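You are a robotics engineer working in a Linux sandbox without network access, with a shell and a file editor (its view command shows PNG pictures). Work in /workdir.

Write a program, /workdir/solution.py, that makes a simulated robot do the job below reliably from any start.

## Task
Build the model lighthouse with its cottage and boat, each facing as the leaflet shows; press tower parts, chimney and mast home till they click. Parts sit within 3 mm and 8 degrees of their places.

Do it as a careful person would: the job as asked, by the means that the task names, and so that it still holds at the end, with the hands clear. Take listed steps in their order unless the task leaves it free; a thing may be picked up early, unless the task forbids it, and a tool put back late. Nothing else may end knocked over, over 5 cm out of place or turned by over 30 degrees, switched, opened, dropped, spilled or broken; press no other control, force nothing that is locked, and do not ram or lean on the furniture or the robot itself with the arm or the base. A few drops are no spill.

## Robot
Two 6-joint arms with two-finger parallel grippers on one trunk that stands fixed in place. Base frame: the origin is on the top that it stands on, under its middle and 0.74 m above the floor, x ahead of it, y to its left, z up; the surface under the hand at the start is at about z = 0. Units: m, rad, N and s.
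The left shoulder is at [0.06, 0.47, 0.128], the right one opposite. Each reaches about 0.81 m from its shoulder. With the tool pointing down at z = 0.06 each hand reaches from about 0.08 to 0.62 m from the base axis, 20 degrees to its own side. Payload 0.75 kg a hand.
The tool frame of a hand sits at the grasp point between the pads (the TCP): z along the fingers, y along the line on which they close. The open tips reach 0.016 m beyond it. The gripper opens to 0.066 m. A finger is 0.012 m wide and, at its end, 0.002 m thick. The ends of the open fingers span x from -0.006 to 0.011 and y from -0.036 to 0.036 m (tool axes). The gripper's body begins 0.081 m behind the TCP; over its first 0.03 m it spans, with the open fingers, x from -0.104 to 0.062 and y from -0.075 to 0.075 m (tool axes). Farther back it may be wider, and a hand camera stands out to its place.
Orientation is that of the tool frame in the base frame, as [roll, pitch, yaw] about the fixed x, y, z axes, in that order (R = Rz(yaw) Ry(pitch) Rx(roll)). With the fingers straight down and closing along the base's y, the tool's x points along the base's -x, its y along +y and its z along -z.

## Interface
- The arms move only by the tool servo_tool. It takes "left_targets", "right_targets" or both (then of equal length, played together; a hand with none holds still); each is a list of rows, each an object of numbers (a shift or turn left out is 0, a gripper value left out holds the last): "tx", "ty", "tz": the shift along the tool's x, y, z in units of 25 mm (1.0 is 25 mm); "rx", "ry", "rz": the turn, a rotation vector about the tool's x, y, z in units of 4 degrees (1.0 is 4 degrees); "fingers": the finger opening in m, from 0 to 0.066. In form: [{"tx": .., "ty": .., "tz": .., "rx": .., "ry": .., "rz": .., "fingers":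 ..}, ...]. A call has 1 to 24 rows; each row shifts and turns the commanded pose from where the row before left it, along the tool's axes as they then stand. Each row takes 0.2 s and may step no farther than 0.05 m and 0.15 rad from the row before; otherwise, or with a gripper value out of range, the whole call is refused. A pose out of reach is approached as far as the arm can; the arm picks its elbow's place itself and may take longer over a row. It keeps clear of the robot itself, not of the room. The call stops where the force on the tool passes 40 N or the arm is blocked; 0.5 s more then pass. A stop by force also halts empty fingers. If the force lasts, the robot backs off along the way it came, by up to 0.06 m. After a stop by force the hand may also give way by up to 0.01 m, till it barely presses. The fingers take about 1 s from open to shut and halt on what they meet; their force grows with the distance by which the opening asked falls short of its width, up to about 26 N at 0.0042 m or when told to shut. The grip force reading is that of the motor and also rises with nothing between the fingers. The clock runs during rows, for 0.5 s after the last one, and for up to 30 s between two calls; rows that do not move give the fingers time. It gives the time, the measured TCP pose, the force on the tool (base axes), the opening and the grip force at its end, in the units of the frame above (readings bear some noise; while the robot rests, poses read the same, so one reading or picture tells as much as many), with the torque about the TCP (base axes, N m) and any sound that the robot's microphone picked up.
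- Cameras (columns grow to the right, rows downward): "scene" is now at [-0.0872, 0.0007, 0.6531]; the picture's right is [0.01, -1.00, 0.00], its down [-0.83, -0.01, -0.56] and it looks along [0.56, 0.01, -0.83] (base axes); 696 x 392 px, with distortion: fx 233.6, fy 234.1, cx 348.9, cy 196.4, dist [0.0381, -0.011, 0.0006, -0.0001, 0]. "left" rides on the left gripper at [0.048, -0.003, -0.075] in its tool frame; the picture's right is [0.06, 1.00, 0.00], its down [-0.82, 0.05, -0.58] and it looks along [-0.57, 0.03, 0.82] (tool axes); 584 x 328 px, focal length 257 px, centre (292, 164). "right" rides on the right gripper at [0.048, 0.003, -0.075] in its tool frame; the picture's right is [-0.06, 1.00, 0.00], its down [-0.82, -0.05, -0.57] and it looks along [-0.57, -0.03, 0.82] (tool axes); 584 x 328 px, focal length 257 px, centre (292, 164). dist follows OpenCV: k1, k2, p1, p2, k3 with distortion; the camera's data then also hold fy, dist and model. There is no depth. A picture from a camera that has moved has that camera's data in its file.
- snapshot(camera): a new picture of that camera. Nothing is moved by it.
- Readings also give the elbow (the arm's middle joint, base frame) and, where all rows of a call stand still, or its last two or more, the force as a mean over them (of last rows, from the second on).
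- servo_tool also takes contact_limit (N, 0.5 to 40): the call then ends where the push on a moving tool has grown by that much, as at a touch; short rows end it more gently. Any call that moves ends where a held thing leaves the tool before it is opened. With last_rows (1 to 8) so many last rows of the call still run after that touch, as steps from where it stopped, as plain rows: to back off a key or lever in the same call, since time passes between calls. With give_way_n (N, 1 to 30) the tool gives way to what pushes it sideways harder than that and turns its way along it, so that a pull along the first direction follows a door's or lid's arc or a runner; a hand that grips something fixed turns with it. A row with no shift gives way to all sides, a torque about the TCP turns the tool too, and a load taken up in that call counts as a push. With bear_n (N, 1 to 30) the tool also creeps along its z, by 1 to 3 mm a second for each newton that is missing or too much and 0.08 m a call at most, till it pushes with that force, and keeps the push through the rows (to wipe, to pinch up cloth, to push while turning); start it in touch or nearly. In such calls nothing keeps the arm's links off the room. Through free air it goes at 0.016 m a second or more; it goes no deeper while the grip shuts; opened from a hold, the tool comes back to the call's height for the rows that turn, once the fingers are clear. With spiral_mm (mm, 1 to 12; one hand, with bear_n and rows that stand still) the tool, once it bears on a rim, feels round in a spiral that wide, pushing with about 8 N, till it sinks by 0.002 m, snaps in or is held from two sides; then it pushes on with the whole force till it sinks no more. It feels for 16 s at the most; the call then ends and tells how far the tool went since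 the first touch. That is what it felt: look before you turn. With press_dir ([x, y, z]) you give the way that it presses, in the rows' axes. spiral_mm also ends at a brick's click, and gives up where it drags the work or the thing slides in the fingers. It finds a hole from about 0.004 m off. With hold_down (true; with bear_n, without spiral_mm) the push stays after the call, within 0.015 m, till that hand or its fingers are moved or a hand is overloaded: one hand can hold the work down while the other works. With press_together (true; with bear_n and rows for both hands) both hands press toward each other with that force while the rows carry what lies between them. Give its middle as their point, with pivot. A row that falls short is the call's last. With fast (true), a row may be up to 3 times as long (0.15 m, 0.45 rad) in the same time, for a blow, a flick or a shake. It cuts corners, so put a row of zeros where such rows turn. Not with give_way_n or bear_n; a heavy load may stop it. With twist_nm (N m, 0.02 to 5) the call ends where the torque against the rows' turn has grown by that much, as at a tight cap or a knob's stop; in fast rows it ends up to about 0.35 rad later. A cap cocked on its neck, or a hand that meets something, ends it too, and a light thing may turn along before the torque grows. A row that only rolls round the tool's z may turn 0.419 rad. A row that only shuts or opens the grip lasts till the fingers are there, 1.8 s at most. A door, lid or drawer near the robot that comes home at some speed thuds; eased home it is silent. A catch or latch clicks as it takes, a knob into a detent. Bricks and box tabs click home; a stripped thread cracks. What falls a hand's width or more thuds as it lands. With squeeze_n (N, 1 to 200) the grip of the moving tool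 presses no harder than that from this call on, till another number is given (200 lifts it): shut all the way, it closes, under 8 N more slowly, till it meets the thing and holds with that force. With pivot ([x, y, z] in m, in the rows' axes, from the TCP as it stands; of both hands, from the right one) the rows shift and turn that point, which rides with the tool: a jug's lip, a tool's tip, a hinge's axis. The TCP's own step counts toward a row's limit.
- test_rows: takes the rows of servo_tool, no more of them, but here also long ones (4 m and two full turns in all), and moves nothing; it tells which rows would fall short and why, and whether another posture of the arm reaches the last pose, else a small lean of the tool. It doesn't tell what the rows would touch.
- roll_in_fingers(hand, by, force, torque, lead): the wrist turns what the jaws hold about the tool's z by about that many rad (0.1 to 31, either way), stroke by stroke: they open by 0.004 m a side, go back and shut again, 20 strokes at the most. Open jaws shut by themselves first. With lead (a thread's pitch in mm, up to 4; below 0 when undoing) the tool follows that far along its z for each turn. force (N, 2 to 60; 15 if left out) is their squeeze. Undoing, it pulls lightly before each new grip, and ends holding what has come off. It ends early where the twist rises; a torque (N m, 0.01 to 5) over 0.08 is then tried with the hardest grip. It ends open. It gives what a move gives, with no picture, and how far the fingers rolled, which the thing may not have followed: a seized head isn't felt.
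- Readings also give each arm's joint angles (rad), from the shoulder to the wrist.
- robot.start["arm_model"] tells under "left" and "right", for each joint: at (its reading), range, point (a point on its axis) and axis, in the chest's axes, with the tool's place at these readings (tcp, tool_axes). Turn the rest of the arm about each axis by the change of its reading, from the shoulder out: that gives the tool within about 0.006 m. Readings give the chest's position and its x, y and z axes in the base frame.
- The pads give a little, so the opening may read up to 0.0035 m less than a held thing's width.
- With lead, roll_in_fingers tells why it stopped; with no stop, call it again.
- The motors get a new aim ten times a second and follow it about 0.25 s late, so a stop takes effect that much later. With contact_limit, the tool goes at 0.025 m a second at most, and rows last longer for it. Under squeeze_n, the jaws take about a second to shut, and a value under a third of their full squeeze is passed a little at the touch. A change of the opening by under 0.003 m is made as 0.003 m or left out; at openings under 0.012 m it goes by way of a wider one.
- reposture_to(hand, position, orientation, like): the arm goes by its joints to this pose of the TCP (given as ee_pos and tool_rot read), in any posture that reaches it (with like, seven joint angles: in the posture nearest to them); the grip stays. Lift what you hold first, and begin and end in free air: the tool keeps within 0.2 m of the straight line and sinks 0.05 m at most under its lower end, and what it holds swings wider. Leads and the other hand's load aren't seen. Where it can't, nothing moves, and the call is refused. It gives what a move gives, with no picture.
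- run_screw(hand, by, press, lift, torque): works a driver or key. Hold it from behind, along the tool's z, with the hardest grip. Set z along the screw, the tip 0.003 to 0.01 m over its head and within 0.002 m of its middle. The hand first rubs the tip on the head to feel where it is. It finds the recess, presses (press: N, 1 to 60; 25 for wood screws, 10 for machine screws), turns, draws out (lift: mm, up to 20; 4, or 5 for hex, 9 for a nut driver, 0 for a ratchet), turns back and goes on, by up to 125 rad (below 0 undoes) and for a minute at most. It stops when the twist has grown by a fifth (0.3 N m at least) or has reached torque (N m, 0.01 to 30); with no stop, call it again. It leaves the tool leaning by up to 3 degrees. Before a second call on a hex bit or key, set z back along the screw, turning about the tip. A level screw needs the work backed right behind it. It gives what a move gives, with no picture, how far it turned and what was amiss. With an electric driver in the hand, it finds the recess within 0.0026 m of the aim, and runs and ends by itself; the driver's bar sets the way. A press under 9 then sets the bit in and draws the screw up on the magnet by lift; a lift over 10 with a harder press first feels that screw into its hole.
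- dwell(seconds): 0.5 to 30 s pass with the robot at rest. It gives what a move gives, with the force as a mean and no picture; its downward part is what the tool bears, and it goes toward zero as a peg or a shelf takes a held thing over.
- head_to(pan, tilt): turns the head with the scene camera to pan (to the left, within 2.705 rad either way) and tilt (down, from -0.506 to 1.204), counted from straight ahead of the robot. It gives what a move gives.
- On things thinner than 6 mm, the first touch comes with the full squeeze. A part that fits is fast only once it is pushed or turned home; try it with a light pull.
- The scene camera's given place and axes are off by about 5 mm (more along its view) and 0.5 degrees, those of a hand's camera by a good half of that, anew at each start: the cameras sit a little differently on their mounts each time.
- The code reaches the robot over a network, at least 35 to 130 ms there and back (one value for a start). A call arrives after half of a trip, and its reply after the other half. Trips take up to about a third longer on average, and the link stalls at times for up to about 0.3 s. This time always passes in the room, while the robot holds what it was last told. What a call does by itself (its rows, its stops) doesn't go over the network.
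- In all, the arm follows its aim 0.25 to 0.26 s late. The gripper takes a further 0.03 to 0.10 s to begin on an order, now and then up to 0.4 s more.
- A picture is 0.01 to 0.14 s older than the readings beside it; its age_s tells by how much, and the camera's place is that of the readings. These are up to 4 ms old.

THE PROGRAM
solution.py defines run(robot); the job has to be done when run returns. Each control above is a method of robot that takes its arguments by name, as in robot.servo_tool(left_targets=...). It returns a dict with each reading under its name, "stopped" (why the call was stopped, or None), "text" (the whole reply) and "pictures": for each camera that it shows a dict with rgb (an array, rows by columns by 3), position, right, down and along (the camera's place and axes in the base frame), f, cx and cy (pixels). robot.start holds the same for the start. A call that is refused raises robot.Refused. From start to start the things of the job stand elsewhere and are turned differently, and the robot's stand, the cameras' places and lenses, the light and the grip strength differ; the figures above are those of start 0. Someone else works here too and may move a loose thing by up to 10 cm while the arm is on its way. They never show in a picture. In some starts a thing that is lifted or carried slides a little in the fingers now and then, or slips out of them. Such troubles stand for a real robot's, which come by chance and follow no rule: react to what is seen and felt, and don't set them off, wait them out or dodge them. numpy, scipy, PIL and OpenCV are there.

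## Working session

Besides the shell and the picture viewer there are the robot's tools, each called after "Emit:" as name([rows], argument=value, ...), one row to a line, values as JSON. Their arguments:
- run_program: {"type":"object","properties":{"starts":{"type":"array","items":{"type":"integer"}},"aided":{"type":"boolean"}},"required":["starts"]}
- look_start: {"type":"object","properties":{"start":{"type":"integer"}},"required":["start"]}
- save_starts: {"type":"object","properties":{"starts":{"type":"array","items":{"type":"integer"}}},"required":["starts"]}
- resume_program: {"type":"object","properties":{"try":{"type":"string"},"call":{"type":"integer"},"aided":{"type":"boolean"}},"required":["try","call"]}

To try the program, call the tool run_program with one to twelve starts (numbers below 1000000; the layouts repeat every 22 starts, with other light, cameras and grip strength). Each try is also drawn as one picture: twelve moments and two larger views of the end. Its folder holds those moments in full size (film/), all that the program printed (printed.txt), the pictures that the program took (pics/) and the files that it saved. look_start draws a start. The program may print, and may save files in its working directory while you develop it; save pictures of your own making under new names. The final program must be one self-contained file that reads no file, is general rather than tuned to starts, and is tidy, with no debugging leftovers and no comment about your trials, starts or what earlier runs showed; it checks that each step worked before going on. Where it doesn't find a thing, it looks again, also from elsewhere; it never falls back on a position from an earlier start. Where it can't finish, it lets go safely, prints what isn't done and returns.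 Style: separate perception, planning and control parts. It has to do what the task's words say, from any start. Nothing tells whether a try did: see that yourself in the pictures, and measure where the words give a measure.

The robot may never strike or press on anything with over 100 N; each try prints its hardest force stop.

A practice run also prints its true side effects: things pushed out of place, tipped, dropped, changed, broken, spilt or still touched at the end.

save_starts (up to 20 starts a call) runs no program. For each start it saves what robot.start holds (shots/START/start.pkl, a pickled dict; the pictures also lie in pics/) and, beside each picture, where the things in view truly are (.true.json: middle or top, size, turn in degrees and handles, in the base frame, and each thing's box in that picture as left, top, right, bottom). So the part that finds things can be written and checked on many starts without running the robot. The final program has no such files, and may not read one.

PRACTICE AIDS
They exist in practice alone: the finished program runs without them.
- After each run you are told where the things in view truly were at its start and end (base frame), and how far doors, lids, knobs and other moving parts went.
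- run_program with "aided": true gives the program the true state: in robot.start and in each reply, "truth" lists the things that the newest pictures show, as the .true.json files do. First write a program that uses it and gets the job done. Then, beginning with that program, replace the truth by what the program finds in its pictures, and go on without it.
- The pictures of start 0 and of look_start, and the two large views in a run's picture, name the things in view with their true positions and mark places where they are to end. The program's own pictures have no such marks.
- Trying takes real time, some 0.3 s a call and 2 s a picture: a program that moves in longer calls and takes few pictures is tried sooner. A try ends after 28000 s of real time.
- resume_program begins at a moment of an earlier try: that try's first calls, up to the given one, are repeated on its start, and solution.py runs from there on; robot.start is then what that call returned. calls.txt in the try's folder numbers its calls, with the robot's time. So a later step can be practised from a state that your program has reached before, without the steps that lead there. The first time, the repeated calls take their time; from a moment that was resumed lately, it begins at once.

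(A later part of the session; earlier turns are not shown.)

```bash
cd /workdir && cat src/00_head.py src/10_frames.py src/20_shapes.py
```

```text
"""Builds the model lighthouse, its cottage and its boat on the island.

Geometry    frames, the shapes of the kit and the kinematics of the arms
Perception  finds things in pictures and keeps a joint estimate of things, arms and cameras
Planning    chooses grasps, regrasps, viewpoints and collision-free paths
Control     moves the soft arms accurately, picks, fits, presses and checks each part

Lengths are in metres and angles in radians, except in the shapes, which are drawn in millimetres.
"""
from dataclasses import dataclass, field
from functools import lru_cache

import cv2
import numpy as np
from scipy.sparse.csgraph import dijkstra
from scipy.spatial import ConvexHull
from scipy.spatial.transform import Rotation

MM = 0.001
DEG = np.pi / 180
UP = np.array([0.0, 0.0, 1.0])


class Trouble(Exception):
    """A step did not work."""
# ======================================================================================
# Geometry: frames
# ======================================================================================

def turn(axis, angle):
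    """Rotation matrices about the x (0), y (1) or z (2) axis."""
    angle = np.asarray(angle, float)
    i, j = (axis + 1) % 3, (axis + 2) % 3
    out = np.zeros(angle.shape + (3, 3))
    out[..., axis, axis] = 1
    out[..., i, i] = out[..., j, j] = np.cos(angle)
    out[..., j, i] = np.sin(angle)
    out[..., i, j] = -out[..., j, i]
    return out


def frame(position=(0, 0, 0), rotation=np.eye(3)):
    position = np.asarray(position, float)
    out = np.zeros(np.broadcast_shapes(position.shape[:-1], rotation.shape[:-2]) + (4, 4))
    out[..., :3, :3], out[..., :3, 3], out[..., 3, 3] = rotation, position, 1
    return out


def inverse(pose):
    back = np.swapaxes(pose[..., :3, :3], -1, -2)
    return frame(-(back @ pose[..., :3, 3:])[..., 0], back)


def apply(pose, points):
    return np.asarray(points, float) @ np.swapaxes(pose[..., :3, :3], -1, -2) + (
        pose[:3, 3] if pose.ndim == 2 else pose[..., None, :3, 3])


def shifted(pose, shift):
    return frame(pose[..., :3, 3] + shift, pose[..., :3, :3])


def nudge(pose, step):
    """The pose shifted by step[:3] and turned about its own origin by the rotation vector step[3:]."""
    return frame(pose[:3, 3] + step[:3], cv2.Rodrigues(np.array(step[3:], float))[0] @ pose[:3, :3])


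def difference(goal, pose):
    """The step that nudges pose to goal."""
    return np.r_[goal[:3, 3] - pose[:3, 3], Rotation.from_matrix(goal[:3, :3] @ pose[:3, :3].T).as_rotvec()]


def lever(offset):
    """Carries a small step of a rigid body over to a point of it that lies at offset."""
    x, y, z = offset
    out = np.eye(6)
    out[:3, 3:] = [[0, z, -y], [-z, 0, x], [y, -x, 0]]
    return out


def norm(vectors):
    return np.linalg.norm(vectors, axis=-1)


def unit(vectors):
    return vectors / np.maximum(norm(vectors)[..., None], 1e-12)


def heading(pose):
    return np.arctan2(pose[1, 0], pose[0, 0])


def wrap(angle):
    return (angle + np.pi) % (2 * np.pi) - np.pi


def spread(shift, angle):
    """A 6 x 6 covariance from the standard deviations of shift and angle (numbers or triples)."""
    return np.diag(np.r_[np.ones(3) * shift, np.ones(3) * angle] ** 2)
# ======================================================================================
# Geometry: shapes (millimetres)
# ======================================================================================

PALETTE = {    # logarithms of red / green, blue / green and brightness: their means, then their deviations
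    "none": (0, 0, 4.4, 0.7, 0.6, 0.9),
    "table": (0.30, -0.37, 4.58, 0.04, 0.06, 0.25), "tray": (-0.03, 0.03, 4.57, 0.035, 0.03, 0.22),
    "white": (0.08, -0.10, 4.93, 0.05, 0.06, 0.3), "wood": (0.15, -0.19, 5.0, 0.05, 0.07, 0.3),
    "red": (1.4, -0.5, 3.6, 0.5, 0.3, 0.55), "black": (0, 0.02, 3.6, 0.07, 0.07, 0.33),
    "glass": (0, -0.02, 5.05, 0.04, 0.05, 0.17), "yellow": (0.26, -1.2, 4.4, 0.07, 0.45, 0.45),
    "brass": (0.31, -1.0, 4.2, 0.1, 0.35, 0.4), "slate": (0.02, -0.01, 4.05, 0.06, 0.05, 0.3),
    "teal": (-0.8, 0, 3.8, 0.4, 0.06, 0.35), "brown": (0.36, -0.3, 3.6, 0.12, 0.15, 0.35),
    "clay": (0.68, -0.75, 4.25, 0.12, 0.28, 0.38), "navy": (-0.07, 0.14, 3.6, 0.16, 0.13, 0.35),
    "sea": (-0.49, 0.18, 4.5, 0.14, 0.05, 0.25), "rock": (0.12, -0.17, 4.68, 0.035, 0.04, 0.2),
    "stone": (0.08, -0.09, 4.98, 0.04, 0.04, 0.2), "card": (0.07, -0.11, 4.75, 0.05, 0.07, 0.4)}
MATERIALS = tuple(PALETTE)


def loft(rings, materials):
    """A surface through rings of equally many points, as corners, triangles and their materials."""
    count = len(rings[0])
    if isinstance(materials, str):
        materials = [materials] * (len(rings) - 1)
    a = (np.arange(len(materials))[:, None] * count + np.arange(count)).ravel()
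    b = a - a % count + (a + 1) % count
    paint = np.repeat([MATERIALS.index(name) for name in materials], count)
    return np.vstack(rings), np.r_[np.c_[a, b, b + count], np.c_[a, b + count, a + count]], np.r_[paint, paint]


def level(outline, z):
    return np.c_[np.asarray(outline, float), np.full(len(outline), z)]


def lathe(profile, materials, at=(0, 0), count=36):
    angles = np.arange(count) * 2 * np.pi / count
    return loft([level(np.c_[np.cos(angles), np.sin(angles)] * radius + at, z) for radius, z in profile], materials)


def hub(ring):
    return np.tile(np.mean(ring, 0), (len(ring), 1))


def closed(rings, material):
    return loft([hub(rings[0]), *rings, hub(rings[-1])], material)


def rectangle(width, depth, at=(0, 0)):
    return np.array([(-width, -depth), (width, -depth), (width, depth), (-width, depth)]) / 2 + at


def rounded(width, depth, radius):
    angles = (np.arange(4)[:, None] + np.linspace(0, 1, 5)) * np.pi / 2
    corners = np.array([(1, 1), (-1, 1), (-1, -1), (1, -1)])[:, None] * (width / 2 - radius, depth / 2 - radius)
    return (np.stack([np.cos(angles), np.sin(angles)], -1) * radius + corners).reshape(-1, 2)


def inset(outline, by):
    along = unit(np.roll(outline, -1, 0) - outline)
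    inward = np.c_[-along[:, 1], along[:, 0]]
    mitre = inward + np.roll(inward, 1, 0)
    return outline + by * mitre / (mitre * inward).sum(1, keepdims=True)


def prism(outline, low, high, material, chamfer=0.0, drop=None):
    outline, drop = np.asarray(outline, float), chamfer if drop is None else drop
    return closed([level(outline, low), level(outline, high - drop), level(inset(outline, chamfer), high)], material)


def round_peg(radius, low, high, at=(0, 0), count=32):
    return lathe([(0, low), (radius, low), (radius, high - 2), (radius - 1, high), (0, high)], "wood", at, count)


def square_peg(width, depth, low, high, at=(0, 0)):
    return prism(rectangle(width, depth, at), low, high, "wood", 1.3, 1.9)


def pane(left, right, low, high, y, quarter=0, y_high=None):
    """A painted door or window on the wall that faces -y, turned by so many quarters."""
    y_high = y if y_high is None else y_high
    ring = np.array([(left, y, low), (right, y, low), (right, y_high, high), (left, y_high, high)])
    ring = ring @ turn(2, quarter * np.pi / 2).T
    return loft([ring, hub(ring)], "navy")


class Mesh:
    """Triangles, and the edges among them that can show in a picture."""

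    def __init__(self, pieces, soft=False):
        self.soft = soft    # its edges are rounded, so only the silhouette is of use
        corners, faces, paints, offset = [], [], [], 0
        for points, triangles, paint in pieces:
            _, first, same = np.unique(np.round(points, 6) + 0.0, axis=0, return_index=True, return_inverse=True)
            corners.append(points * MM)
            faces.append(first[same.ravel()][triangles] + offset)
            paints.append(paint)
            offset += len(points)
        self.corners, faces = np.vstack(corners), np.vstack(faces)
        a, b, c = self.corners[faces.T]
        normals = np.cross(b - a, c - a)
        real = norm(normals) > 1e-12
        self.faces, self.normals, self.paint = faces[real], unit(normals[real]), np.concatenate(paints)[real]
        self.areas = norm(normals[real]) / 2
        beside = {}
        for index, face in enumerate(self.faces):
            for pair in zip(face, np.roll(face, 1)):
                beside.setdefault((min(pair), max(pair)), []).append(index)
        sides = np.array([(faces[0], faces[-1]) for faces in beside.values()])
        flatness = (self.normals[sides[:, 0]] * self.normals[sides[:, 1]]).sum(1)
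        crease = (flatness < 0.55) | (np.ptp(self.paint[sides], axis=1) > 0) | (sides[:, 0] == sides[:, 1])
        keep = crease | (flatness < 0.9999)
        self.edges, self.sides, self.crease = np.array(list(beside))[keep], sides[keep], crease[keep]
        self.low, self.high = self.corners.min(0), self.corners.max(0)
        self.middle = (self.low + self.high) / 2
        self.radius = norm(self.corners - self.middle).max()
        self.hull = self.corners[ConvexHull(self.corners).vertices]

    def scatter(self, count):
        """Points spread evenly over the surface, with their normals and materials."""
        total = np.cumsum(self.areas)
        face = np.searchsorted(total, (np.arange(count) + 0.5) / count * total[-1])
        shares = np.random.default_rng(0).dirichlet((1.5, 1.5, 1.5), count)
        return (self.corners[self.faces[face]] * shares[..., None]).sum(1), self.normals[face], self.paint[face]


def block(width, depth, low, high, at=(0, 0), radius=0.0, pose=np.eye(4)):
    """A collision solid: its frame, its half sizes and the radius of its upright edges."""
    middle = frame(np.array([*at, (low + high) / 2]) * MM)
    return pose @ middle, np.array([width, depth, high - low]) / 2 * MM, radius * MM


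def drum(radius, low, high, at=(0, 0)):
    return block(2 * radius, 2 * radius, low, high, at, radius)


@dataclass(eq=False)
class Kind:
    """A piece of the kit: how it looks, where it goes and how it can be held."""
    name: str
    mesh: Mesh
    solids: list
    round: bool = False     # it looks the same at every turn about its axis
    on: str = None          # the piece that it goes onto
    seat: tuple = None      # its place in that piece's frame
    depth: float = 0        # how far it slides on
    clicks: bool = False
    grips: tuple = ()       # azimuth of the lean (degrees), width, point of contact, how far behind the fingertips
    fold: int = 1           # in so many turns about its axis it looks and fits the same
    rise: float = None      # how high over its seat it comes clear, if that is more than the depth

    def __post_init__(self):
        self.rise = self.rise or self.depth


ROCK = np.array([(-99.8, 65.6), (-113.7, 39.9), (-111.8, -5.2), (-95.8, -30.2), (-49.1, -33.4), (-22.2, -12.2),
                 (-21.3, -4.3), (29.7, -5.9), (69.6, 6.1), (79.6, 40.1), (61.6, 68.2), (-33.9, 66.5)])
SEA_TOP, ROCK_TOP, TRAY_FLOOR = 16, 30, 4
TOWER_AT, COTTAGE_AT, BOAT_AT = (-66, 18), (26, 34), (62, -43)


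def island_kind():
    sea = rectangle(240, 150)
    pieces = [closed([level(inset(sea, 2), 0), level(sea, 2), level(sea, SEA_TOP - 2), level(inset(sea, 2), SEA_TOP)], "sea"),
              loft([level(ROCK, SEA_TOP), level(ROCK, ROCK_TOP - 2), level(inset(ROCK, 1.4), ROCK_TOP),
                    level(ROCK * 0 + (-45, 25), ROCK_TOP)], "rock"),
              square_peg(22, 22, ROCK_TOP, 40, TOWER_AT), square_peg(36, 18, ROCK_TOP, 38, COTTAGE_AT),
              square_peg(26, 11, SEA_TOP, 23, BOAT_AT)]
    pieces += [prism(rectangle(23, 7.3, (-66, -36.3 - 7.3 * step)), SEA_TOP, 26 - 4 * step, "stone") for step in range(3)]
    return Kind("island", Mesh(pieces), [block(240, 150, 0, SEA_TOP), block(94, 100, 0, ROCK_TOP, (-67, 16), 22),
                                         block(130, 74, 0, ROCK_TOP, (15, 31), 15), block(23, 22, 0, 25, (-66, -43)),
                                         block(22, 22, 0, 40, TOWER_AT), block(36, 18, 0, 38, COTTAGE_AT),
                                         block(26, 11, 0, 23, BOAT_AT)])


def ring_kind(name, material, below, above, peg, on, seat, height=34, door=False):
    pieces = [lathe([(0, 0), (below, 0), (above, height), (0, height)], material, count=40),
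              round_peg(peg, height, height + 10)]
    if door:
        pieces.append(pane(-6.2, 6.2, 2, 25, -below - 0.1, y_high=-below + 1.4))
    grips = [(azimuth, below + above, (0, 0, height * 0.55), 13) for azimuth in (range(0, 360, 15) if door else [0])]
    return Kind(name, Mesh(pieces), [drum(below, 0, height / 2), drum((below + above) / 2, 0, height),
                                     drum(peg, 0, height + 10)], not door, on, seat, 10, True, tuple(grips))


def tower_kinds():
    gallery = [lathe([(0, 0), (15.5, 0), (17.1, 9), (27, 9), (27, 20.7), (23.8, 20.7), (23.8, 14), (0, 14)], "black", count=40),
               lathe([(12, 14), (12, 20.5), (11, 22), (4, 22), (4, 14), (0, 14)], ["wood"] * 3 + ["black"] * 2)]
    beacon = [lathe([(0, 0), (3, 0), (3, 7.5), (7.5, 7.5), (7.5, 19), (5.7, 23.5), (2.4, 26), (0, 26)], "yellow", count=24)]
    glass = [lathe([(12, 0), (15.6, 0), (15.6, 38), (12, 38), (12, 0)], "glass", count=40)]
    dome = [lathe([(0, 0), (11, 0), (11, 6.4), (18.5, 6.4), (19, 14), (18, 16), (15, 21), (10.5, 26), (2.4, 29.6),
                   (2.4, 35), (3.8, 35.5), (1.8, 40), (0, 40)], ["red"] * 9 + ["brass"] * 3)]
    return [
        ring_kind("foot", "white", 29, 26.6, 13.4, "island", (*TOWER_AT, ROCK_TOP), 38, door=True),
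        ring_kind("wide red ring", "red", 26.2, 24, 12.1, "foot", (0, 0, 38)),
        ring_kind("wide white ring", "white", 24.1, 21.8, 10.3, "wide red ring", (0, 0, 34)),
        ring_kind("narrow red ring", "red", 21.1, 18.9, 9.2, "wide white ring", (0, 0, 34)),
        ring_kind("narrow white ring", "white", 19.1, 17.2, 7.4, "narrow red ring", (0, 0, 34)),
        Kind("gallery", Mesh(gallery), [drum(17, 0, 22), drum(27, 9, 21)], True, "narrow white ring", (0, 0, 34), 10, True,
             ((0, 54, (0, 0, 15), 8),)),
        Kind("beacon", Mesh(beacon), [drum(3, 0, 8), drum(7.5, 7.5, 26)], True, "gallery", (0, 0, 14.5), 7.5, True,
             ((0, 15, (0, 0, 17), 5),)),
        Kind("glass", Mesh(glass), [drum(15.6, 0, 38)], True, "gallery", (0, 0, 14), 8, True, ((0, 31, (0, 0, 25), 12),),
             rise=27),
        Kind("dome", Mesh(dome), [drum(11, 0, 26), drum(19, 6.4, 18), drum(4, 0, 40)], True, "glass", (0, 0, 31.6), 6.4, True,
             ((0, 38, (0, 0, 11.5), 7),))]


def cottage_kinds():
    walls = [prism(rectangle(52, 34), 0, 27.5, "white"), square_peg(32, 16, 27.5, 35), pane(-4.4, 4.4, 0.3, 17.7, -17.1),
             pane(12, 20, 10.5, 19.2, -17.1), pane(-20, -12, 10.5, 19.2, -17.1)]
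    gables = [np.array([(x, -20, 0), (x, 20, 0), (x, 20, 8.5), (x, 0, 22.7), (x, -20, 8.5)]) for x in (-28, 28)]
    stack = np.array([(10, -7, 17.7), (24, -7, 17.7), (24, 0, 22.7), (24, 7, 17.7), (10, 7, 17.7), (10, 0, 22.7)])
    roof = [closed(gables, "slate"), closed([stack, level(stack[:, :2], 28.6)], "white"), round_peg(3, 28.6, 38, (17, 0), 16)]
    chimney = [lathe([(3.5, 8), (3.5, 0), (6.3, 0), (6.3, 16), (3.5, 16), (3.5, 8)], ["black"] + ["clay"] * 3 + ["black"], count=24)]
    return [
        Kind("cottage", Mesh(walls), [block(52, 34, 0, 27.5), block(32, 16, 0, 35)], False, "island", (*COTTAGE_AT, ROCK_TOP),
             8, False, tuple((azimuth, 52 if azimuth % 180 else 34, (0, 0, 17), 11) for azimuth in (0, 90, 180, 270))),
        Kind("roof", Mesh(roof), [block(56, 40, 0, 10), block(56, 20, 0, 20), block(14, 14, 0, 28.6, (17, 0)),
                                  drum(3, 0, 38, (17, 0))], False, "cottage", (0, 0, 27.5), 7.5, False,
             tuple((azimuth, 56, (0, 0, 11), 7) if azimuth % 180 else (azimuth, 40, (0, 0, 6), 4) for azimuth in (0, 90, 180, 270))),
        Kind("chimney", Mesh(chimney), [drum(6.3, 0, 16)], True, "roof", (17, 0, 28.6), 9.4, True, ((0, 12.6, (0, 0, 9), 4.5), (0, 12.6, (0, 0, 9), 1.5)))]


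def boat_kinds():
    side = [(-36, 11), (-22.3, 14), (9.8, 14), (26, 8)]
    plan = np.array([(x, -y) for x, y in side] + [(36, 0)] + side[::-1])
    boat = [loft([level(plan * 0, 0), level(plan, 0), level(plan, 17.5), level(plan * (0.915, 0.86) - (0.3, 0), 17.51),
                  level(plan * 0, 17.51)], ["teal"] * 3 + ["wood"]),
            square_peg(10, 10, 17.5, 24.8, (-19, 0)), round_peg(2.6, 17.5, 27, (13, 0), 16)]
    wheelhouse = [prism(rectangle(18, 18), 0, 18.5, "yellow"), prism(rectangle(20.4, 20.4), 18.5, 20, "white")]
    wheelhouse += [pane(-5.3, 5.3, 10.2, 14.8, -9.1, quarter) for quarter in range(4)]
    mast = [lathe([(0, 0), (6, 0), (6, 16), (2.5, 16), (1.8, 58.4), (3.2, 61), (1.9, 64), (0, 64)],
                  ["brown"] * 4 + ["red"] * 3, count=20)]
    return [
        Kind("boat", Mesh(boat), [block(56, 28, 0, 17.5, (-8, 0), 5), block(30, 14, 0, 17.5, (21, 0), 7),
                                  block(10, 10, 0, 24.8, (-19, 0)), drum(2.6, 0, 27, (13, 0))], False, "island",
             (*BOAT_AT, SEA_TOP), 7, False, ((0, 28, (-5, 0, 10), 7), (180, 28, (-5, 0, 10), 7))),
        Kind("wheelhouse", Mesh(wheelhouse), [block(19, 19, 0, 20)], False, "boat", (-19, 0, 17.5), 7.3, False,
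             ((0, 20, (0, 0, 12), 6),), fold=4),
        Kind("mast", Mesh(mast), [drum(6, 0, 16), drum(3, 0, 64)], True, "boat", (13, 0, 17.5), 9.5, True,
             ((0, 12, (0, 0, 10), 5),))]


def fixture_kinds():
    tray = [loft([level(rounded(*size), z) for *size, z in [(264, 313, 14, 0), (271, 321, 14, 6), (268, 318, 12.5, 13),
                                                           (262, 312, 10, 13), (255, 305, 8, 4), (0, 0, 0, 4)]], "tray")]
    rims = [block(8, 321, 0, 13, (x, 0)) for x in (-131.5, 131.5)] + [block(271, 8, 0, 13, (0, y)) for y in (-156.5, 156.5)]
    slope = frame((0, -0.095, 0), turn(0, -30 * DEG))
    board = prism(rectangle(420, 3), 0, 305, "card")
    leaflet = [prism(rectangle(420, 193), 0, 2, "card"), (apply(slope, board[0] * MM) / MM, *board[1:])]
    leaflet += [closed([np.array([(x + side, -92, 2), (x + side, 84, 2), (x + side, 22, 200)]) for side in (-1.5, 1.5)], "card")
                for x in (-126, 126)]
    return [Kind("tray", Mesh(tray, soft=True), [block(262, 312, 0, TRAY_FLOOR), *rims]),
            Kind("leaflet", Mesh(leaflet), [block(420, 4, 0, 305, pose=slope), block(256, 110, 0, 150, (0, 30))]),
            Kind("holder", Mesh([lathe([(0, 0), (9.6, 0), (9.6, 11), (0, 11)], "wood", count=24)]), [drum(9.6, 0, 11)], True),
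            Kind("peg", Mesh([round_peg(2.6, 0, 8, count=12)]), [drum(2.6, 0, 8)], True)]


PARTS = tower_kinds() + cottage_kinds() + boat_kinds()    # in the order of the leaflet's steps
KINDS = {kind.name: kind for kind in [island_kind(), *PARTS, *fixture_kinds()]}


@lru_cache
def rests(kind):
    """The poses in which a piece can lie on level ground, upright first."""
    hull = ConvexHull(kind.mesh.hull)
    cones = kind.mesh.hull[hull.simplices] - kind.mesh.middle
    volumes = np.abs(np.linalg.det(cones))
    centre = kind.mesh.middle + volumes @ cones.sum(1) / 4 / volumes.sum()
    poses, downs = [frame((0, 0, 3 * MM * (kind.name == "beacon")))], [-UP]
    for *down, offset in hull.equations:
        down = np.array(down)
        foot = centre - (centre @ down + offset) * down
        if kind.mesh.radius < 0.05 and (hull.equations @ np.r_[foot, 1]).max() < 1e-7:
            down = np.array([np.hypot(*down[:2]), 0, down[2]]) if kind.round else down
            if (np.array(downs) @ down).max() < np.cos((12 if kind.round else 35) * DEG):
                rotation = turn(1, np.arccos(np.clip(-down[2], -1, 1))) @ turn(2, -np.arctan2(down[1], down[0]))
                downs.append(down)
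                poses.append(frame(-UP * (kind.mesh.hull @ rotation[2]).min(), rotation))
    return poses


def finger_hulls(opening):
    """Convex clouds of points in the tool frame that enclose what a hand's camera sees of its fingers."""
    wedge = [(-2.5, 0, 16), (7.5, 0, 16), (7.5, 1.5, 16), (25, 2, -60), (25, 27, -60), (-14, 2.5, -75), (-14, 90, -75)]
    bar = [(x, y, z) for x, z in ((26, -43), (32, -50), (20, -60)) for y in (6, 30)]
    return [(np.array(cloud) * MM + (0, opening / 2, 0)) * (1, side, 1) for cloud in (wedge, bar) for side in (1, -1)]
```

```bash
cd /workdir && cat src/30_kin.py src/40_vision.py src/50_belief.py
```

```text
# ======================================================================================
# Geometry: arms
# ======================================================================================

SIDES = ("left", "right")
OTHER = {"left": "right", "right": "left"}
SHOULDER = {"left": np.array([0.06, 0.47, 0.128]), "right": np.array([0.06, -0.47, 0.128])}
SENSE = {"left": -1, "right": 1}
UPPER_ARM, FOREARM, HAND = np.array([0.05955, 0, 0.3]), 0.3, 0.1997
LOWEST = np.array([-3.0, -1.75, 0.36, -3.0, 0.25, -3.0])
HIGHEST = np.array([3.0, 1.2, 3.0, 3.0, 2.15, 3.0])
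WIDE_OPEN = 0.066


def links(side, joints):
    """The frames of the upper arm, the forearm and the tool at these joint angles."""
    q = np.moveaxis(np.asarray(joints, float), -1, 0)
    sense = SENSE[side]
    upper = turn(2, sense * q[0]) @ turn(1, q[1])
    elbow = SHOULDER[side] + upper @ UPPER_ARM
    fore = upper @ turn(1, q[2]) @ turn(2, sense * q[3])
    hand = fore @ turn(1, q[4]) @ turn(2, sense * q[5])
    tcp = elbow + FOREARM * fore[..., 2] + HAND * hand[..., 2]
    return frame(SHOULDER[side], upper), frame(elbow, fore), frame(tcp, hand)


def forward(side, joints):
    return links(side, joints)[2]


def backward(side, tool):
    """The joint angles that put the tool there; NaN where it is out of reach."""
    wrist = tool[..., :3, 3] - HAND * tool[..., :3, 2] - SHOULDER[side]
    upper, crook = norm(UPPER_ARM), np.arctan2(UPPER_ARM[0], UPPER_ARM[2])
    cosine = (norm(wrist) ** 2 - upper ** 2 - FOREARM ** 2) / (2 * upper * FOREARM)
    bend = np.where(np.abs(cosine) < 1, np.arccos(np.clip(cosine, -1, 1)), np.nan)
    waist = np.arctan2(wrist[..., 1], wrist[..., 0])
    shoulder = (np.arctan2(norm(wrist[..., :2]), wrist[..., 2]) - crook
                - np.arctan2(FOREARM * np.sin(bend), upper + FOREARM * np.cos(bend)))
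    rest = turn(1, -shoulder - bend - crook) @ turn(2, -waist) @ tool[..., :3, :3]
    sense = SENSE[side]
    return np.stack([sense * waist, shoulder, bend + crook,
                     sense * np.arctan2(rest[..., 1, 2], rest[..., 0, 2]),
                     np.arccos(np.clip(rest[..., 2, 2], -1, 1)),
                     sense * np.arctan2(rest[..., 2, 1], -rest[..., 2, 0])], -1)


def within_range(joints):
    return ((joints > LOWEST) & (joints < HIGHEST)).all(-1)


def jacobian(side, joints):
    """How the tool shifts and turns with each joint."""
    upper, fore, tool = links(side, joints)
    sense, wrist = SENSE[side], tool[..., :3, 3] - HAND * tool[..., :3, 2]
    axes = np.stack(np.broadcast_arrays(sense * UP, upper[..., :3, 1], upper[..., :3, 1], sense * fore[..., :3, 2],
                                        fore[..., :3, 1], sense * tool[..., :3, 2]), -2)
    points = np.stack([upper[..., :3, 3]] * 2 + [fore[..., :3, 3]] + [wrist] * 3, -2)
    return np.swapaxes(np.concatenate([np.cross(axes, tool[..., None, :3, 3] - points), axes], -1), -1, -2)


def leaning(azimuth, lean):
    """The tool's rotation with the fingers leaning from straight down toward the azimuth.

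    With a positive lean the hand's camera is on the lower side.
    """
    return turn(2, azimuth) @ turn(1, np.pi - np.asarray(lean))
# ======================================================================================
# Perception: pictures
# ======================================================================================

WORKSPACE = np.array([(0.43, 0), (0.37, 0.62)])    # the middle and the half sizes of the ground that the arms work on


class View:
    """One picture, with the pose of its camera and the bodies (mesh, pose) that are expected in it."""

    def __init__(self, picture):
        rgb = np.asarray(picture["rgb"])
        self.focal, self.centre = picture["f"], np.array([picture["cx"], picture["cy"]]) - 0.5
        if "dist" in picture:
            lens = np.array([[self.focal, 0, self.centre[0]], [0, picture["fy"], self.centre[1]], [0, 0, 1]])
            ideal = lens.copy()
            ideal[1, 1] = self.focal
            rgb = cv2.undistort(rgb, lens, np.array(picture["dist"], float), None, ideal)
        self.image = cv2.GaussianBlur(rgb.astype("f4"), (0, 0), 0.6)
        self.size = np.array(rgb.shape[1::-1])
        axes = np.c_[picture["right"], picture["down"], picture["along"]]
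        self.pose = frame(picture["position"], Rotation.from_matrix(axes).as_matrix())
        self.usable = np.pad(np.ones(self.size[::-1] - 6, bool), 3)
        self.maps = {}

    def project(self, seen):
        """Pixels of points in the camera's frame."""
        return seen[..., :2] / np.maximum(seen[..., 2:], 1e-4) * self.focal + self.centre

    def pixels(self, points):
        return self.project(apply(inverse(self.pose), points))

    def rays(self, pixels):
        return np.concatenate([(pixels - self.centre) / self.focal, np.ones_like(pixels[..., :1])], -1)

    def lookup(self, table, pixels):
        index = np.clip(np.rint(pixels), 0, self.size - 1).astype(int)
        return table[index[..., 1], index[..., 0]]

    def colours(self, pixels):
        pixels = pixels.astype("f4")
        return cv2.remap(self.image, pixels[..., 0], pixels[..., 1], cv2.INTER_LINEAR, borderMode=cv2.BORDER_REPLICATE)

    def slopes(self):
        """For each of eight directions, how clear an edge runs across it at each pixel (0 to 1)."""
        if "slopes" not in self.maps:
            smooth = cv2.GaussianBlur(self.image, (0, 0), 0.8)
            across, down = (cv2.Sobel(smooth, -1, *order) / 8 for order in ((1, 0), (0, 1)))
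            sizes = np.array([contrast(across * np.float32(np.cos(a)) + down * np.float32(np.sin(a)), smooth)
                              for a in np.arange(8) * np.pi / 8])
            clear = np.tanh(sizes / 0.07) * (sizes / (sizes.max(0) + 1e-6)) ** 3 * self.usable
            self.maps["slopes"] = np.moveaxis(clear, 0, -1).astype("f4")
        return self.maps["slopes"]

    def ground(self, pixels):
        """Where the rays of pixels meet the table's plane."""
        rays = self.rays(pixels) @ self.pose[:3, :3].T
        return self.pose[:3, 3] - rays * (self.pose[2, 3] / np.minimum(rays[..., 2:], -1e-3))

    def tones(self):
        """The picture in the palette's terms, balanced so that the table and the trays have their usual colours."""
        if "tones" not in self.maps:
            logs = np.log(self.image + 8)
            tones = np.stack([logs[..., 0] - logs[..., 1], logs[..., 2] - logs[..., 1], logs.mean(-1)], -1)
            pixels = np.mgrid[:self.size[0]:4, :self.size[1]:4].reshape(2, -1).T
            pixels = pixels[in_workspace(self.ground(pixels)) & self.lookup(self.usable, pixels)]
            offsets = np.vstack([self.lookup(tones, pixels) - PALETTE[name][:3] for name in ("table", "tray")])
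            cast = np.zeros(3)
            for width in (2, 1.5, 1, 1):
                weights = np.exp(-0.5 * (((offsets - cast) / (0.05, 0.05, 0.3) / width) ** 2).sum(1))
                cast = weights @ offsets / (weights.sum() + 5)
            self.maps["tones"] = (tones - cast).astype("f4")
        return self.maps["tones"]

    def likeness(self):
        """For each material and pixel, how much more the pixel looks like it than like the bare ground (0 to 1)."""
        if "likeness" not in self.maps:
            odds = np.array([likelihood(self.tones(), material) for material in range(len(MATERIALS))], "f4")
            ground = odds[:3].sum(0) - odds * (np.arange(len(odds)) < 3)[:, None, None]
            self.maps["likeness"] = (odds / (odds + ground + 1e-6)).astype("f2")
        return self.maps["likeness"]

    def cover(self, clouds, margin=0):
        """The pixels inside the convex hulls of clouds of points."""
        covered = np.zeros(self.usable.shape, "u1")
        for cloud in clouds:
            seen = apply(inverse(self.pose), cloud)
            if seen[:, 2].max() > 0.02:
                pixels = self.project(np.c_[seen[:, :2], np.maximum(seen[:, 2], 0.005)])
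                cv2.fillConvexPoly(covered, cv2.convexHull(np.rint(pixels).astype("i4")), 1)
        return cv2.dilate(covered, np.ones((2 * margin + 1,) * 2, "u1")) > 0

    def cast(self, bodies, pixels):
        """Depth, index of the body and material that each pixel shows."""
        rays, to_camera = self.rays(pixels), inverse(self.pose)
        depth, which, paint = np.full(len(rays), 9.0), np.full(len(rays), -1), np.zeros(len(rays), int)
        for index, (mesh, pose) in enumerate(bodies):
            corners, chosen = apply(to_camera @ pose, mesh.corners), np.arange(len(rays))
            if corners[:, 2].min() > 0.005:
                box = self.project(corners)
                chosen = np.flatnonzero(((pixels >= box.min(0)) & (pixels <= box.max(0))).all(1))
            if not len(chosen) or corners[:, 2].max() < 0.005:
                continue
            facing = np.flatnonzero((mesh.normals @ (to_camera @ pose)[:3, :3].T * corners[mesh.faces[:, 0]]).sum(1) < 0)
            if not len(facing):
                continue
            triangles = corners[mesh.faces[facing].T]
            walls = np.cross(triangles, np.roll(triangles, -1, 0))
            sides = rays[chosen] @ np.swapaxes(walls, 1, 2)
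            volume = (walls[0] * triangles[2]).sum(1)
            hits = np.where(sides.max(0) <= 0, volume / np.minimum(sides.sum(0), -1e-20), 9.0)
            first, nearest = hits.argmin(1), hits.min(1)
            nearer = nearest < depth[chosen]
            hit = chosen[nearer]
            depth[hit], which[hit], paint[hit] = nearest[nearer], index, mesh.paint[facing[first[nearer]]]
        return depth, which, paint

    def outline(self, bodies, most=160):
        """Points on the visible edges of the first body, or None."""
        mesh, pose = bodies[0]
        relative = inverse(self.pose) @ pose
        corners = apply(relative, mesh.corners)
        facing = ((mesh.normals @ relative[:3, :3].T * corners[mesh.faces[:, 0]]).sum(1) < 0)[mesh.sides]
        shown = np.flatnonzero(((facing[:, 0] != facing[:, 1]) | (mesh.crease & facing[:, 0]))
                               & (corners[mesh.edges][..., 2].max(1) > 0.02))
        if not len(shown):
            return None
        start, end = corners[mesh.edges[shown].T]
        lengths = norm(np.cross(unit(start), unit(end))) * self.focal
        total = np.r_[0, np.cumsum(lengths)]
        gap = np.clip(total[-1] / most / 1.5, 1.5, 9)
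        marks = np.arange(gap / 2, total[-1], gap)
        edge = np.searchsorted(total, marks) - 1
        points = start[edge] + (end - start)[edge] * ((marks - total[edge]) / lengths[edge])[:, None]
        inside = (points[:, 2] > 0.02) & self.lookup(self.usable, self.project(points))
        points, edge = points[inside], edge[inside]
        pixels = self.project(points)
        normals = unit(self.project(points + unit(end - start)[edge] * 1e-4) - pixels)[:, ::-1] * (-1, 1)
        depth, which, paint = (found.reshape(3, -1) for found in self.cast(
            bodies, np.vstack([pixels, pixels - 1.2 * normals, pixels + 1.2 * normals])))
        sharp = (np.abs(depth[1] - depth[2]) > 0.006) | facing[shown[edge]].all(1)
        distinct = (paint[1] != paint[2]) | (sharp & (not mesh.soft))
        keep = (depth[0] > points[:, 2] - 0.0008) & (which[1:] == 0).any(0) & distinct
        if keep.sum() < 8:
            return None
        off = np.abs(depth[1:] - points[:, 2])
        flip = (which[1] != 0) | ((which[2] == 0) & (off[1] < off[0]))
        return Outline(apply(inverse(relative), points[keep]), np.where(flip[:, None], -normals, normals)[keep],
                       np.where(flip, paint[2], paint[1])[keep], np.where(flip, paint[1], paint[2])[keep],
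                       gap * keep.sum() / total[-1] * (1 + 2 * mesh.soft), gap)

    def find_edges(self, pixels, outline, reach):
        """For each pixel, how far along its normal the edge lies in the picture, and how clear it is."""
        steps = np.arange(-reach - 1, reach + 1.01, 0.5)
        line = pixels[:, None] + outline.normals[:, None] * steps[:, None]
        along = outline.normals[:, None, ::-1] * (1, -1)
        colours = (self.colours(line) + self.colours(line + along) + self.colours(line - along)) / 3
        strength = contrast(colours[:, 2:] - colours[:, :-2], colours[:, 1:-1])
        peak = ((strength[:, 1:-1] >= strength[:, :-2]) & (strength[:, 1:-1] > strength[:, 2:])
                & self.lookup(self.usable, line[:, 2:-2]))
        steps = steps[2:-2]
        merit = peak * np.tanh(strength[:, 1:-1] / 0.25) * np.exp(-0.5 * (steps / (0.7 * reach)) ** 2)
        best, rows = merit.argmax(1), np.arange(len(pixels))
        before, top, after = (strength[rows, best + k] for k in range(3))
        offsets = steps[best] + 0.25 * (before - after) / np.minimum(before - 2 * top + after, -1e-6)
        weights = (merit.max(1) > 0) * np.clip((top - 0.03) / 0.1, 0, 1)
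        return np.where(weights > 0, offsets, 0), weights

    def sensitivity(self, pose, points, normals):
        """How far the pixels of a body's points move along their normals when its pose is nudged."""
        arms = points @ pose[:3, :3].T
        seen = apply(inverse(self.pose), arms + pose[:3, 3])
        push = np.c_[normals, -(normals * seen[:, :2]).sum(1) / seen[:, 2]] * self.focal / seen[:, 2:]
        push = push @ self.pose[:3, :3].T
        return np.c_[push, np.cross(arms, push)]

    def bias(self, mesh, pose, outline):
        """The covariance of the error that all edges of one fit share, as they are blurred and drawn roughly."""
        middle = apply(pose, outline.points).mean(0)
        sight = middle - self.pose[:3, 3]
        distance, size = norm(sight), norm(outline.points - outline.points.mean(0)).mean()
        slip = 0.2 * distance / self.focal + (1 if mesh.soft else 0.1) * MM
        covariance = spread(slip, slip / size)
        covariance[:3, :3] += np.outer(sight, sight) * (slip / size) ** 2
        back = lever(pose[:3, 3] - middle)
        return back @ covariance @ back.T


def likelihood(tones, material):
    """How likely tones are for a material (an index, or one for each tone); the tails are heavy."""
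    entry = np.array(list(PALETTE.values()), "f4")[material]
    distance = (((tones - entry[..., :3]) / entry[..., 3:]) ** 2).sum(-1)
    return (1 + distance / 8) ** -5.5 / entry[..., 3:].prod(-1)


def in_workspace(points):
    return (np.abs(points[..., :2] - WORKSPACE[0]) < WORKSPACE[1]).all(-1)


def ground_grid(step):
    (x, y), (depth, width) = WORKSPACE
    return np.mgrid[x - depth:x + depth:step, y - width:y + width:step, 0:1].reshape(3, -1).T


def contrast(change, colour):
    """The size of a change of colour relative to the brightness; a change of hue counts more than one of shade."""
    shade = (change * unit(colour + 12)).sum(-1) ** 2
    return np.sqrt(0.5 * shade + 4 * np.maximum((change ** 2).sum(-1) - shade, 0)) / (colour.mean(-1) + 30)


@dataclass
class Outline:
    points: np.ndarray      # in the body's frame
    normals: np.ndarray     # in the picture, outward
    inner: np.ndarray       # materials on both sides
    outer: np.ndarray
    share: float            # how much of the body's edges is in sight
    gap: float              # pixels from point to point


@dataclass
class Fit:
    pose: np.ndarray
    information: np.ndarray
    quality: float
    outline: Outline


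def interior(view, bodies, count=300):
    """A grid of the usable pixels that show the first body, with their materials and the area that each stands for."""
    box = view.pixels(apply(bodies[0][1], bodies[0][0].hull))
    low, high = np.clip(box.min(0), 0, view.size), np.clip(box.max(0), 0, view.size)
    step = max(np.sqrt(np.prod(high - low) / count), 1)
    pixels = np.mgrid[low[0]:high[0]:step, low[1]:high[1]:step].reshape(2, -1).T
    pixels = pixels[view.lookup(view.usable, pixels)]
    _, which, paint = view.cast(bodies, pixels)
    return pixels[which == 0], paint[which == 0], step ** 2


def colour_match(view, bodies):
    pixels, paint, _ = interior(view, bodies)
    index = np.clip(np.rint(pixels), 0, view.size - 1).astype(int)
    return view.likeness()[paint, index[:, 1], index[:, 0]].astype(float).sum() / (len(paint) + 1)


def refine(view, bodies, expected, prior, reaches=(5, 3.5, 2.5, 2)):
    """Fits the first body to the edges near it; prior is the covariance of its pose about the expected one."""
    (mesh, pose), others = bodies[0], list(bodies[1:])
    stiffness = np.linalg.inv(prior)
    outline = None
    for stage, reach in enumerate(reaches):
        if stage % 2 == 0:
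            outline = view.outline([(mesh, pose)] + others)
            if outline is None:
                return None
        pixels = view.pixels(apply(pose, outline.points))
        offsets, clear = view.find_edges(pixels, outline, reach)
        goals = (pixels * outline.normals).sum(1) + offsets
        for _ in range(3):
            misses = goals - (view.pixels(apply(pose, outline.points)) * outline.normals).sum(1)
            matrix = view.sensitivity(pose, outline.points, outline.normals)
            weights = clear / (1 + (misses / (0.3 * reach)) ** 2) * min(outline.gap / 3, 1.5)
            information = matrix.T @ (matrix * weights[:, None])
            pose = nudge(pose, np.linalg.solve(information + stiffness,
                                               matrix.T @ (weights * misses) + stiffness @ difference(expected, pose)))
    return Fit(pose, information, float(np.mean(clear * np.exp(-0.5 * (misses / 0.9) ** 2))), outline)


def slide(view, pose, outline, prior, span):
    """Slides the outline over the picture; gives the best score and the pose that goes with it."""
    pick = np.linspace(0, len(outline.points) - 1, min(len(outline.points), 70)).astype(int)
    points, normals = outline.points[pick], outline.normals[pick]
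    pixels = view.pixels(apply(pose, points))
    matrices = [view.sensitivity(pose, points, np.tile(axis, (len(points), 1))) for axis in np.eye(2)]
    mean = np.array([matrix.mean(0) for matrix in matrices])
    blur = mean @ prior @ mean.T + np.eye(2)
    marks = np.arange(-span, span + 1, 2 if span > 12 else 1)
    shifts = np.stack(np.meshgrid(marks, marks), -1).reshape(-1, 2)
    distance = (shifts @ np.linalg.inv(blur) * shifts).sum(1)
    shifts, distance = shifts[distance < 16], distance[distance < 16]
    index = np.clip(np.rint(pixels).astype(int) + shifts[:, None], 0, view.size - 1)
    direction = np.rint(np.arctan2(normals[:, 1], normals[:, 0]) * 8 / np.pi).astype(int) % 8
    scores = view.slopes()[index[..., 1], index[..., 0], direction].mean(1) - 0.004 * distance
    best, matrix = scores.argmax(), np.vstack(matrices)
    step = np.linalg.solve(matrix.T @ matrix + np.linalg.inv(prior), matrix.T @ np.repeat(shifts[best], len(points)))
    return scores[best], nudge(pose, step)


def register(view, bodies, prior, outline):
    """Fits the first body, searching as widely as the prior asks."""
    mesh, expected = bodies[0]
    matrix = view.sensitivity(expected, outline.points, outline.normals)
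    doubt = np.sqrt(np.percentile((matrix @ prior * matrix).sum(1), 90))
    if doubt < 1.8:
        return refine(view, bodies, expected, prior)
    moves = np.vstack([view.sensitivity(expected, outline.points, np.tile(axis, (len(matrix), 1)))
                       for axis in np.eye(2)]).reshape(2, -1, 6)
    root = np.linalg.cholesky(prior)
    _, sizes, modes = np.linalg.svd((moves - moves.mean(1, keepdims=True)).reshape(-1, 6) @ root, full_matrices=False)
    counts = np.minimum(np.rint(sizes[:2] / np.sqrt(len(matrix)) / 1.5), 4).astype(int)
    trials = []
    for a in np.linspace(-2, 2, 2 * counts[0] + 1) * (counts[0] > 0):
        for b in np.linspace(-2, 2, 2 * counts[1] + 1) * (counts[1] > 0):
            if a * a + b * b < 6:
                pose = nudge(expected, root @ (a * modes[0] + b * modes[1]))
                trials.append(slide(view, pose, outline, prior, int(min(3.5 * doubt + 2, 70))))
    trials.sort(key=lambda trial: -trial[0])
    fits = [refine(view, [(mesh, pose)] + list(bodies[1:]), expected, prior) for _, pose in trials[:3]]
    return max(filter(None, fits), key=lambda fit: fit.quality, default=None)
# ======================================================================================
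# Perception: the joint estimate of arms, cameras and things
# ======================================================================================

class Belief:
    """A Kalman filter over small corrections to everything that is only roughly known."""

    def __init__(self):
        self.covariance = np.zeros((0, 0))
        self.owners = []

    def enrol(self, owner, covariance):
        """Gives an owner its slots in the state."""
        start = len(self.covariance)
        self.covariance = np.pad(self.covariance, (0, len(covariance)))
        self.owners.append(owner)
        owner.slots = slice(start, start + len(covariance))
        self.reset(owner.slots, covariance)

    def reset(self, slots, covariance):
        self.covariance[slots] = self.covariance[:, slots] = 0
        self.covariance[slots, slots] = covariance

    def locate(self, node):
        """The pose of a node in the base frame, and how it depends on the state."""
        pose, own = node.local()
        matrix = np.zeros((6, len(self.covariance)))
        matrix[:, node.slots] = own
        if node.parent is None:
            return pose, matrix
        above, inherited = self.locate(node.parent)
        axes = above[:3, :3]
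        return above @ pose, lever(axes @ pose[:3, 3]) @ inherited + np.kron(np.eye(2), axes) @ matrix

    def relative(self, node, other):
        """The pose of a node, and how its place relative to another depends on the state."""
        pose, matrix = self.locate(node)
        if other is not None:
            base, base_matrix = self.locate(other)
            matrix = matrix - lever(pose[:3, 3] - base[:3, 3]) @ base_matrix
        return pose, matrix

    def doubt(self, node, other=None):
        matrix = self.relative(node, other)[1]
        return matrix @ self.covariance @ matrix.T

    def absorb(self, matrix, prior, step, information):
        """Takes in a fit that moved a relative pose with this prior by step."""
        gain = np.linalg.solve(prior, matrix @ self.covariance).T
        shrink = prior - np.linalg.inv(np.linalg.inv(prior) + information)
        self.covariance = self.covariance - gain @ shrink @ gain.T
        self.covariance = (self.covariance + self.covariance.T) / 2
        change = gain @ step
        for owner in self.owners:
            owner.correct(change[owner.slots])

    def attach(self, node, parent, noise):
        """Hangs a node on another parent where it stands, adding noise given in the base frame."""
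        pose, matrix = self.relative(node, parent)
        above = np.eye(4) if parent is None else self.locate(parent)[0]
        back = np.kron(np.eye(2), above[:3, :3].T)
        change = np.eye(len(self.covariance))
        change[node.slots] = back @ matrix
        self.covariance = change @ self.covariance @ change.T
        self.covariance[node.slots, node.slots] += back @ noise @ back.T
        node.parent, node.pose = parent, inverse(above) @ pose


class Node:
    """A rigid frame with a pose in its parent's frame, or in the base frame."""

    def __init__(self, belief, pose, covariance, parent=None):
        self.pose, self.parent = pose, parent
        belief.enrol(self, covariance)

    def local(self):
        return self.pose, np.eye(6)

    def correct(self, change):
        self.pose = nudge(self.pose, change)

    def placed(self):
        return self.local()[0] if self.parent is None else self.parent.placed() @ self.pose


class Thing(Node):
    def __init__(self, belief, name, kind, pose, covariance):
        super().__init__(belief, pose, covariance)
        self.name, self.kind, self.lost = name, kind, False


class Tool(Node):
    """Where an arm's tool truly is: its readings corrected by joint offsets, a shifted and tilted base,
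    and a small local error that fades as the arm moves on."""

    PRIOR = np.diag(np.r_[np.array([1.5, 1.2, 1.5, 4.5, 3, 3]) * DEG, [7 * MM] * 3, [0.5 * DEG] * 2] ** 2)
    LOCAL = spread(0.6 * MM, 0.15 * DEG)

    def __init__(self, belief, side, joints):
        self.belief, self.side, self.joints, self.parent = belief, side, joints, None
        self.errors = np.zeros(17)
        belief.enrol(self, np.pad(self.PRIOR, (0, 6)) + np.pad(self.LOCAL, (11, 0)))

    def correct(self, change):
        self.errors = self.errors + change

    def base(self):
        return nudge(frame(SHOULDER[self.side]), np.r_[self.errors[6:11], 0]) @ frame(-SHOULDER[self.side])

    def links_at(self, joints):
        base = self.base()
        upper, fore, tool = (base @ link for link in links(self.side, joints + self.errors[:6]))
        return upper, fore, frame(tool[..., :3, 3] + self.errors[11:14], cv2.Rodrigues(self.errors[14:])[0] @ tool[..., :3, :3])

    def at(self, joints):
        return self.links_at(joints)[2]

    def joints_for(self, pose):
        """The joint readings at which the tool truly has this pose."""
        pose = frame(pose[..., :3, 3] - self.errors[11:14], cv2.Rodrigues(-self.errors[14:])[0] @ pose[..., :3, :3])
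        return backward(self.side, inverse(self.base()) @ pose) - self.errors[:6]

    def local(self):
        pose = self.at(self.joints)
        return pose, np.c_[jacobian(self.side, self.joints + self.errors[:6]),
                           lever(pose[:3, 3] - SHOULDER[self.side])[:, :5], np.eye(6)]

    def note(self, joints):
        """Takes a new reading."""
        kept = np.exp(-norm((joints - self.joints) * (1, 1, 1, 0.4, 0.6, 0.3)) / 0.4)
        slots, covariance = slice(self.slots.stop - 6, self.slots.stop), self.belief.covariance
        self.joints = joints
        self.errors[11:] *= kept
        covariance[slots] *= kept
        covariance[:, slots] *= kept
        covariance[slots, slots] += (1 - kept ** 2) * self.LOCAL
```

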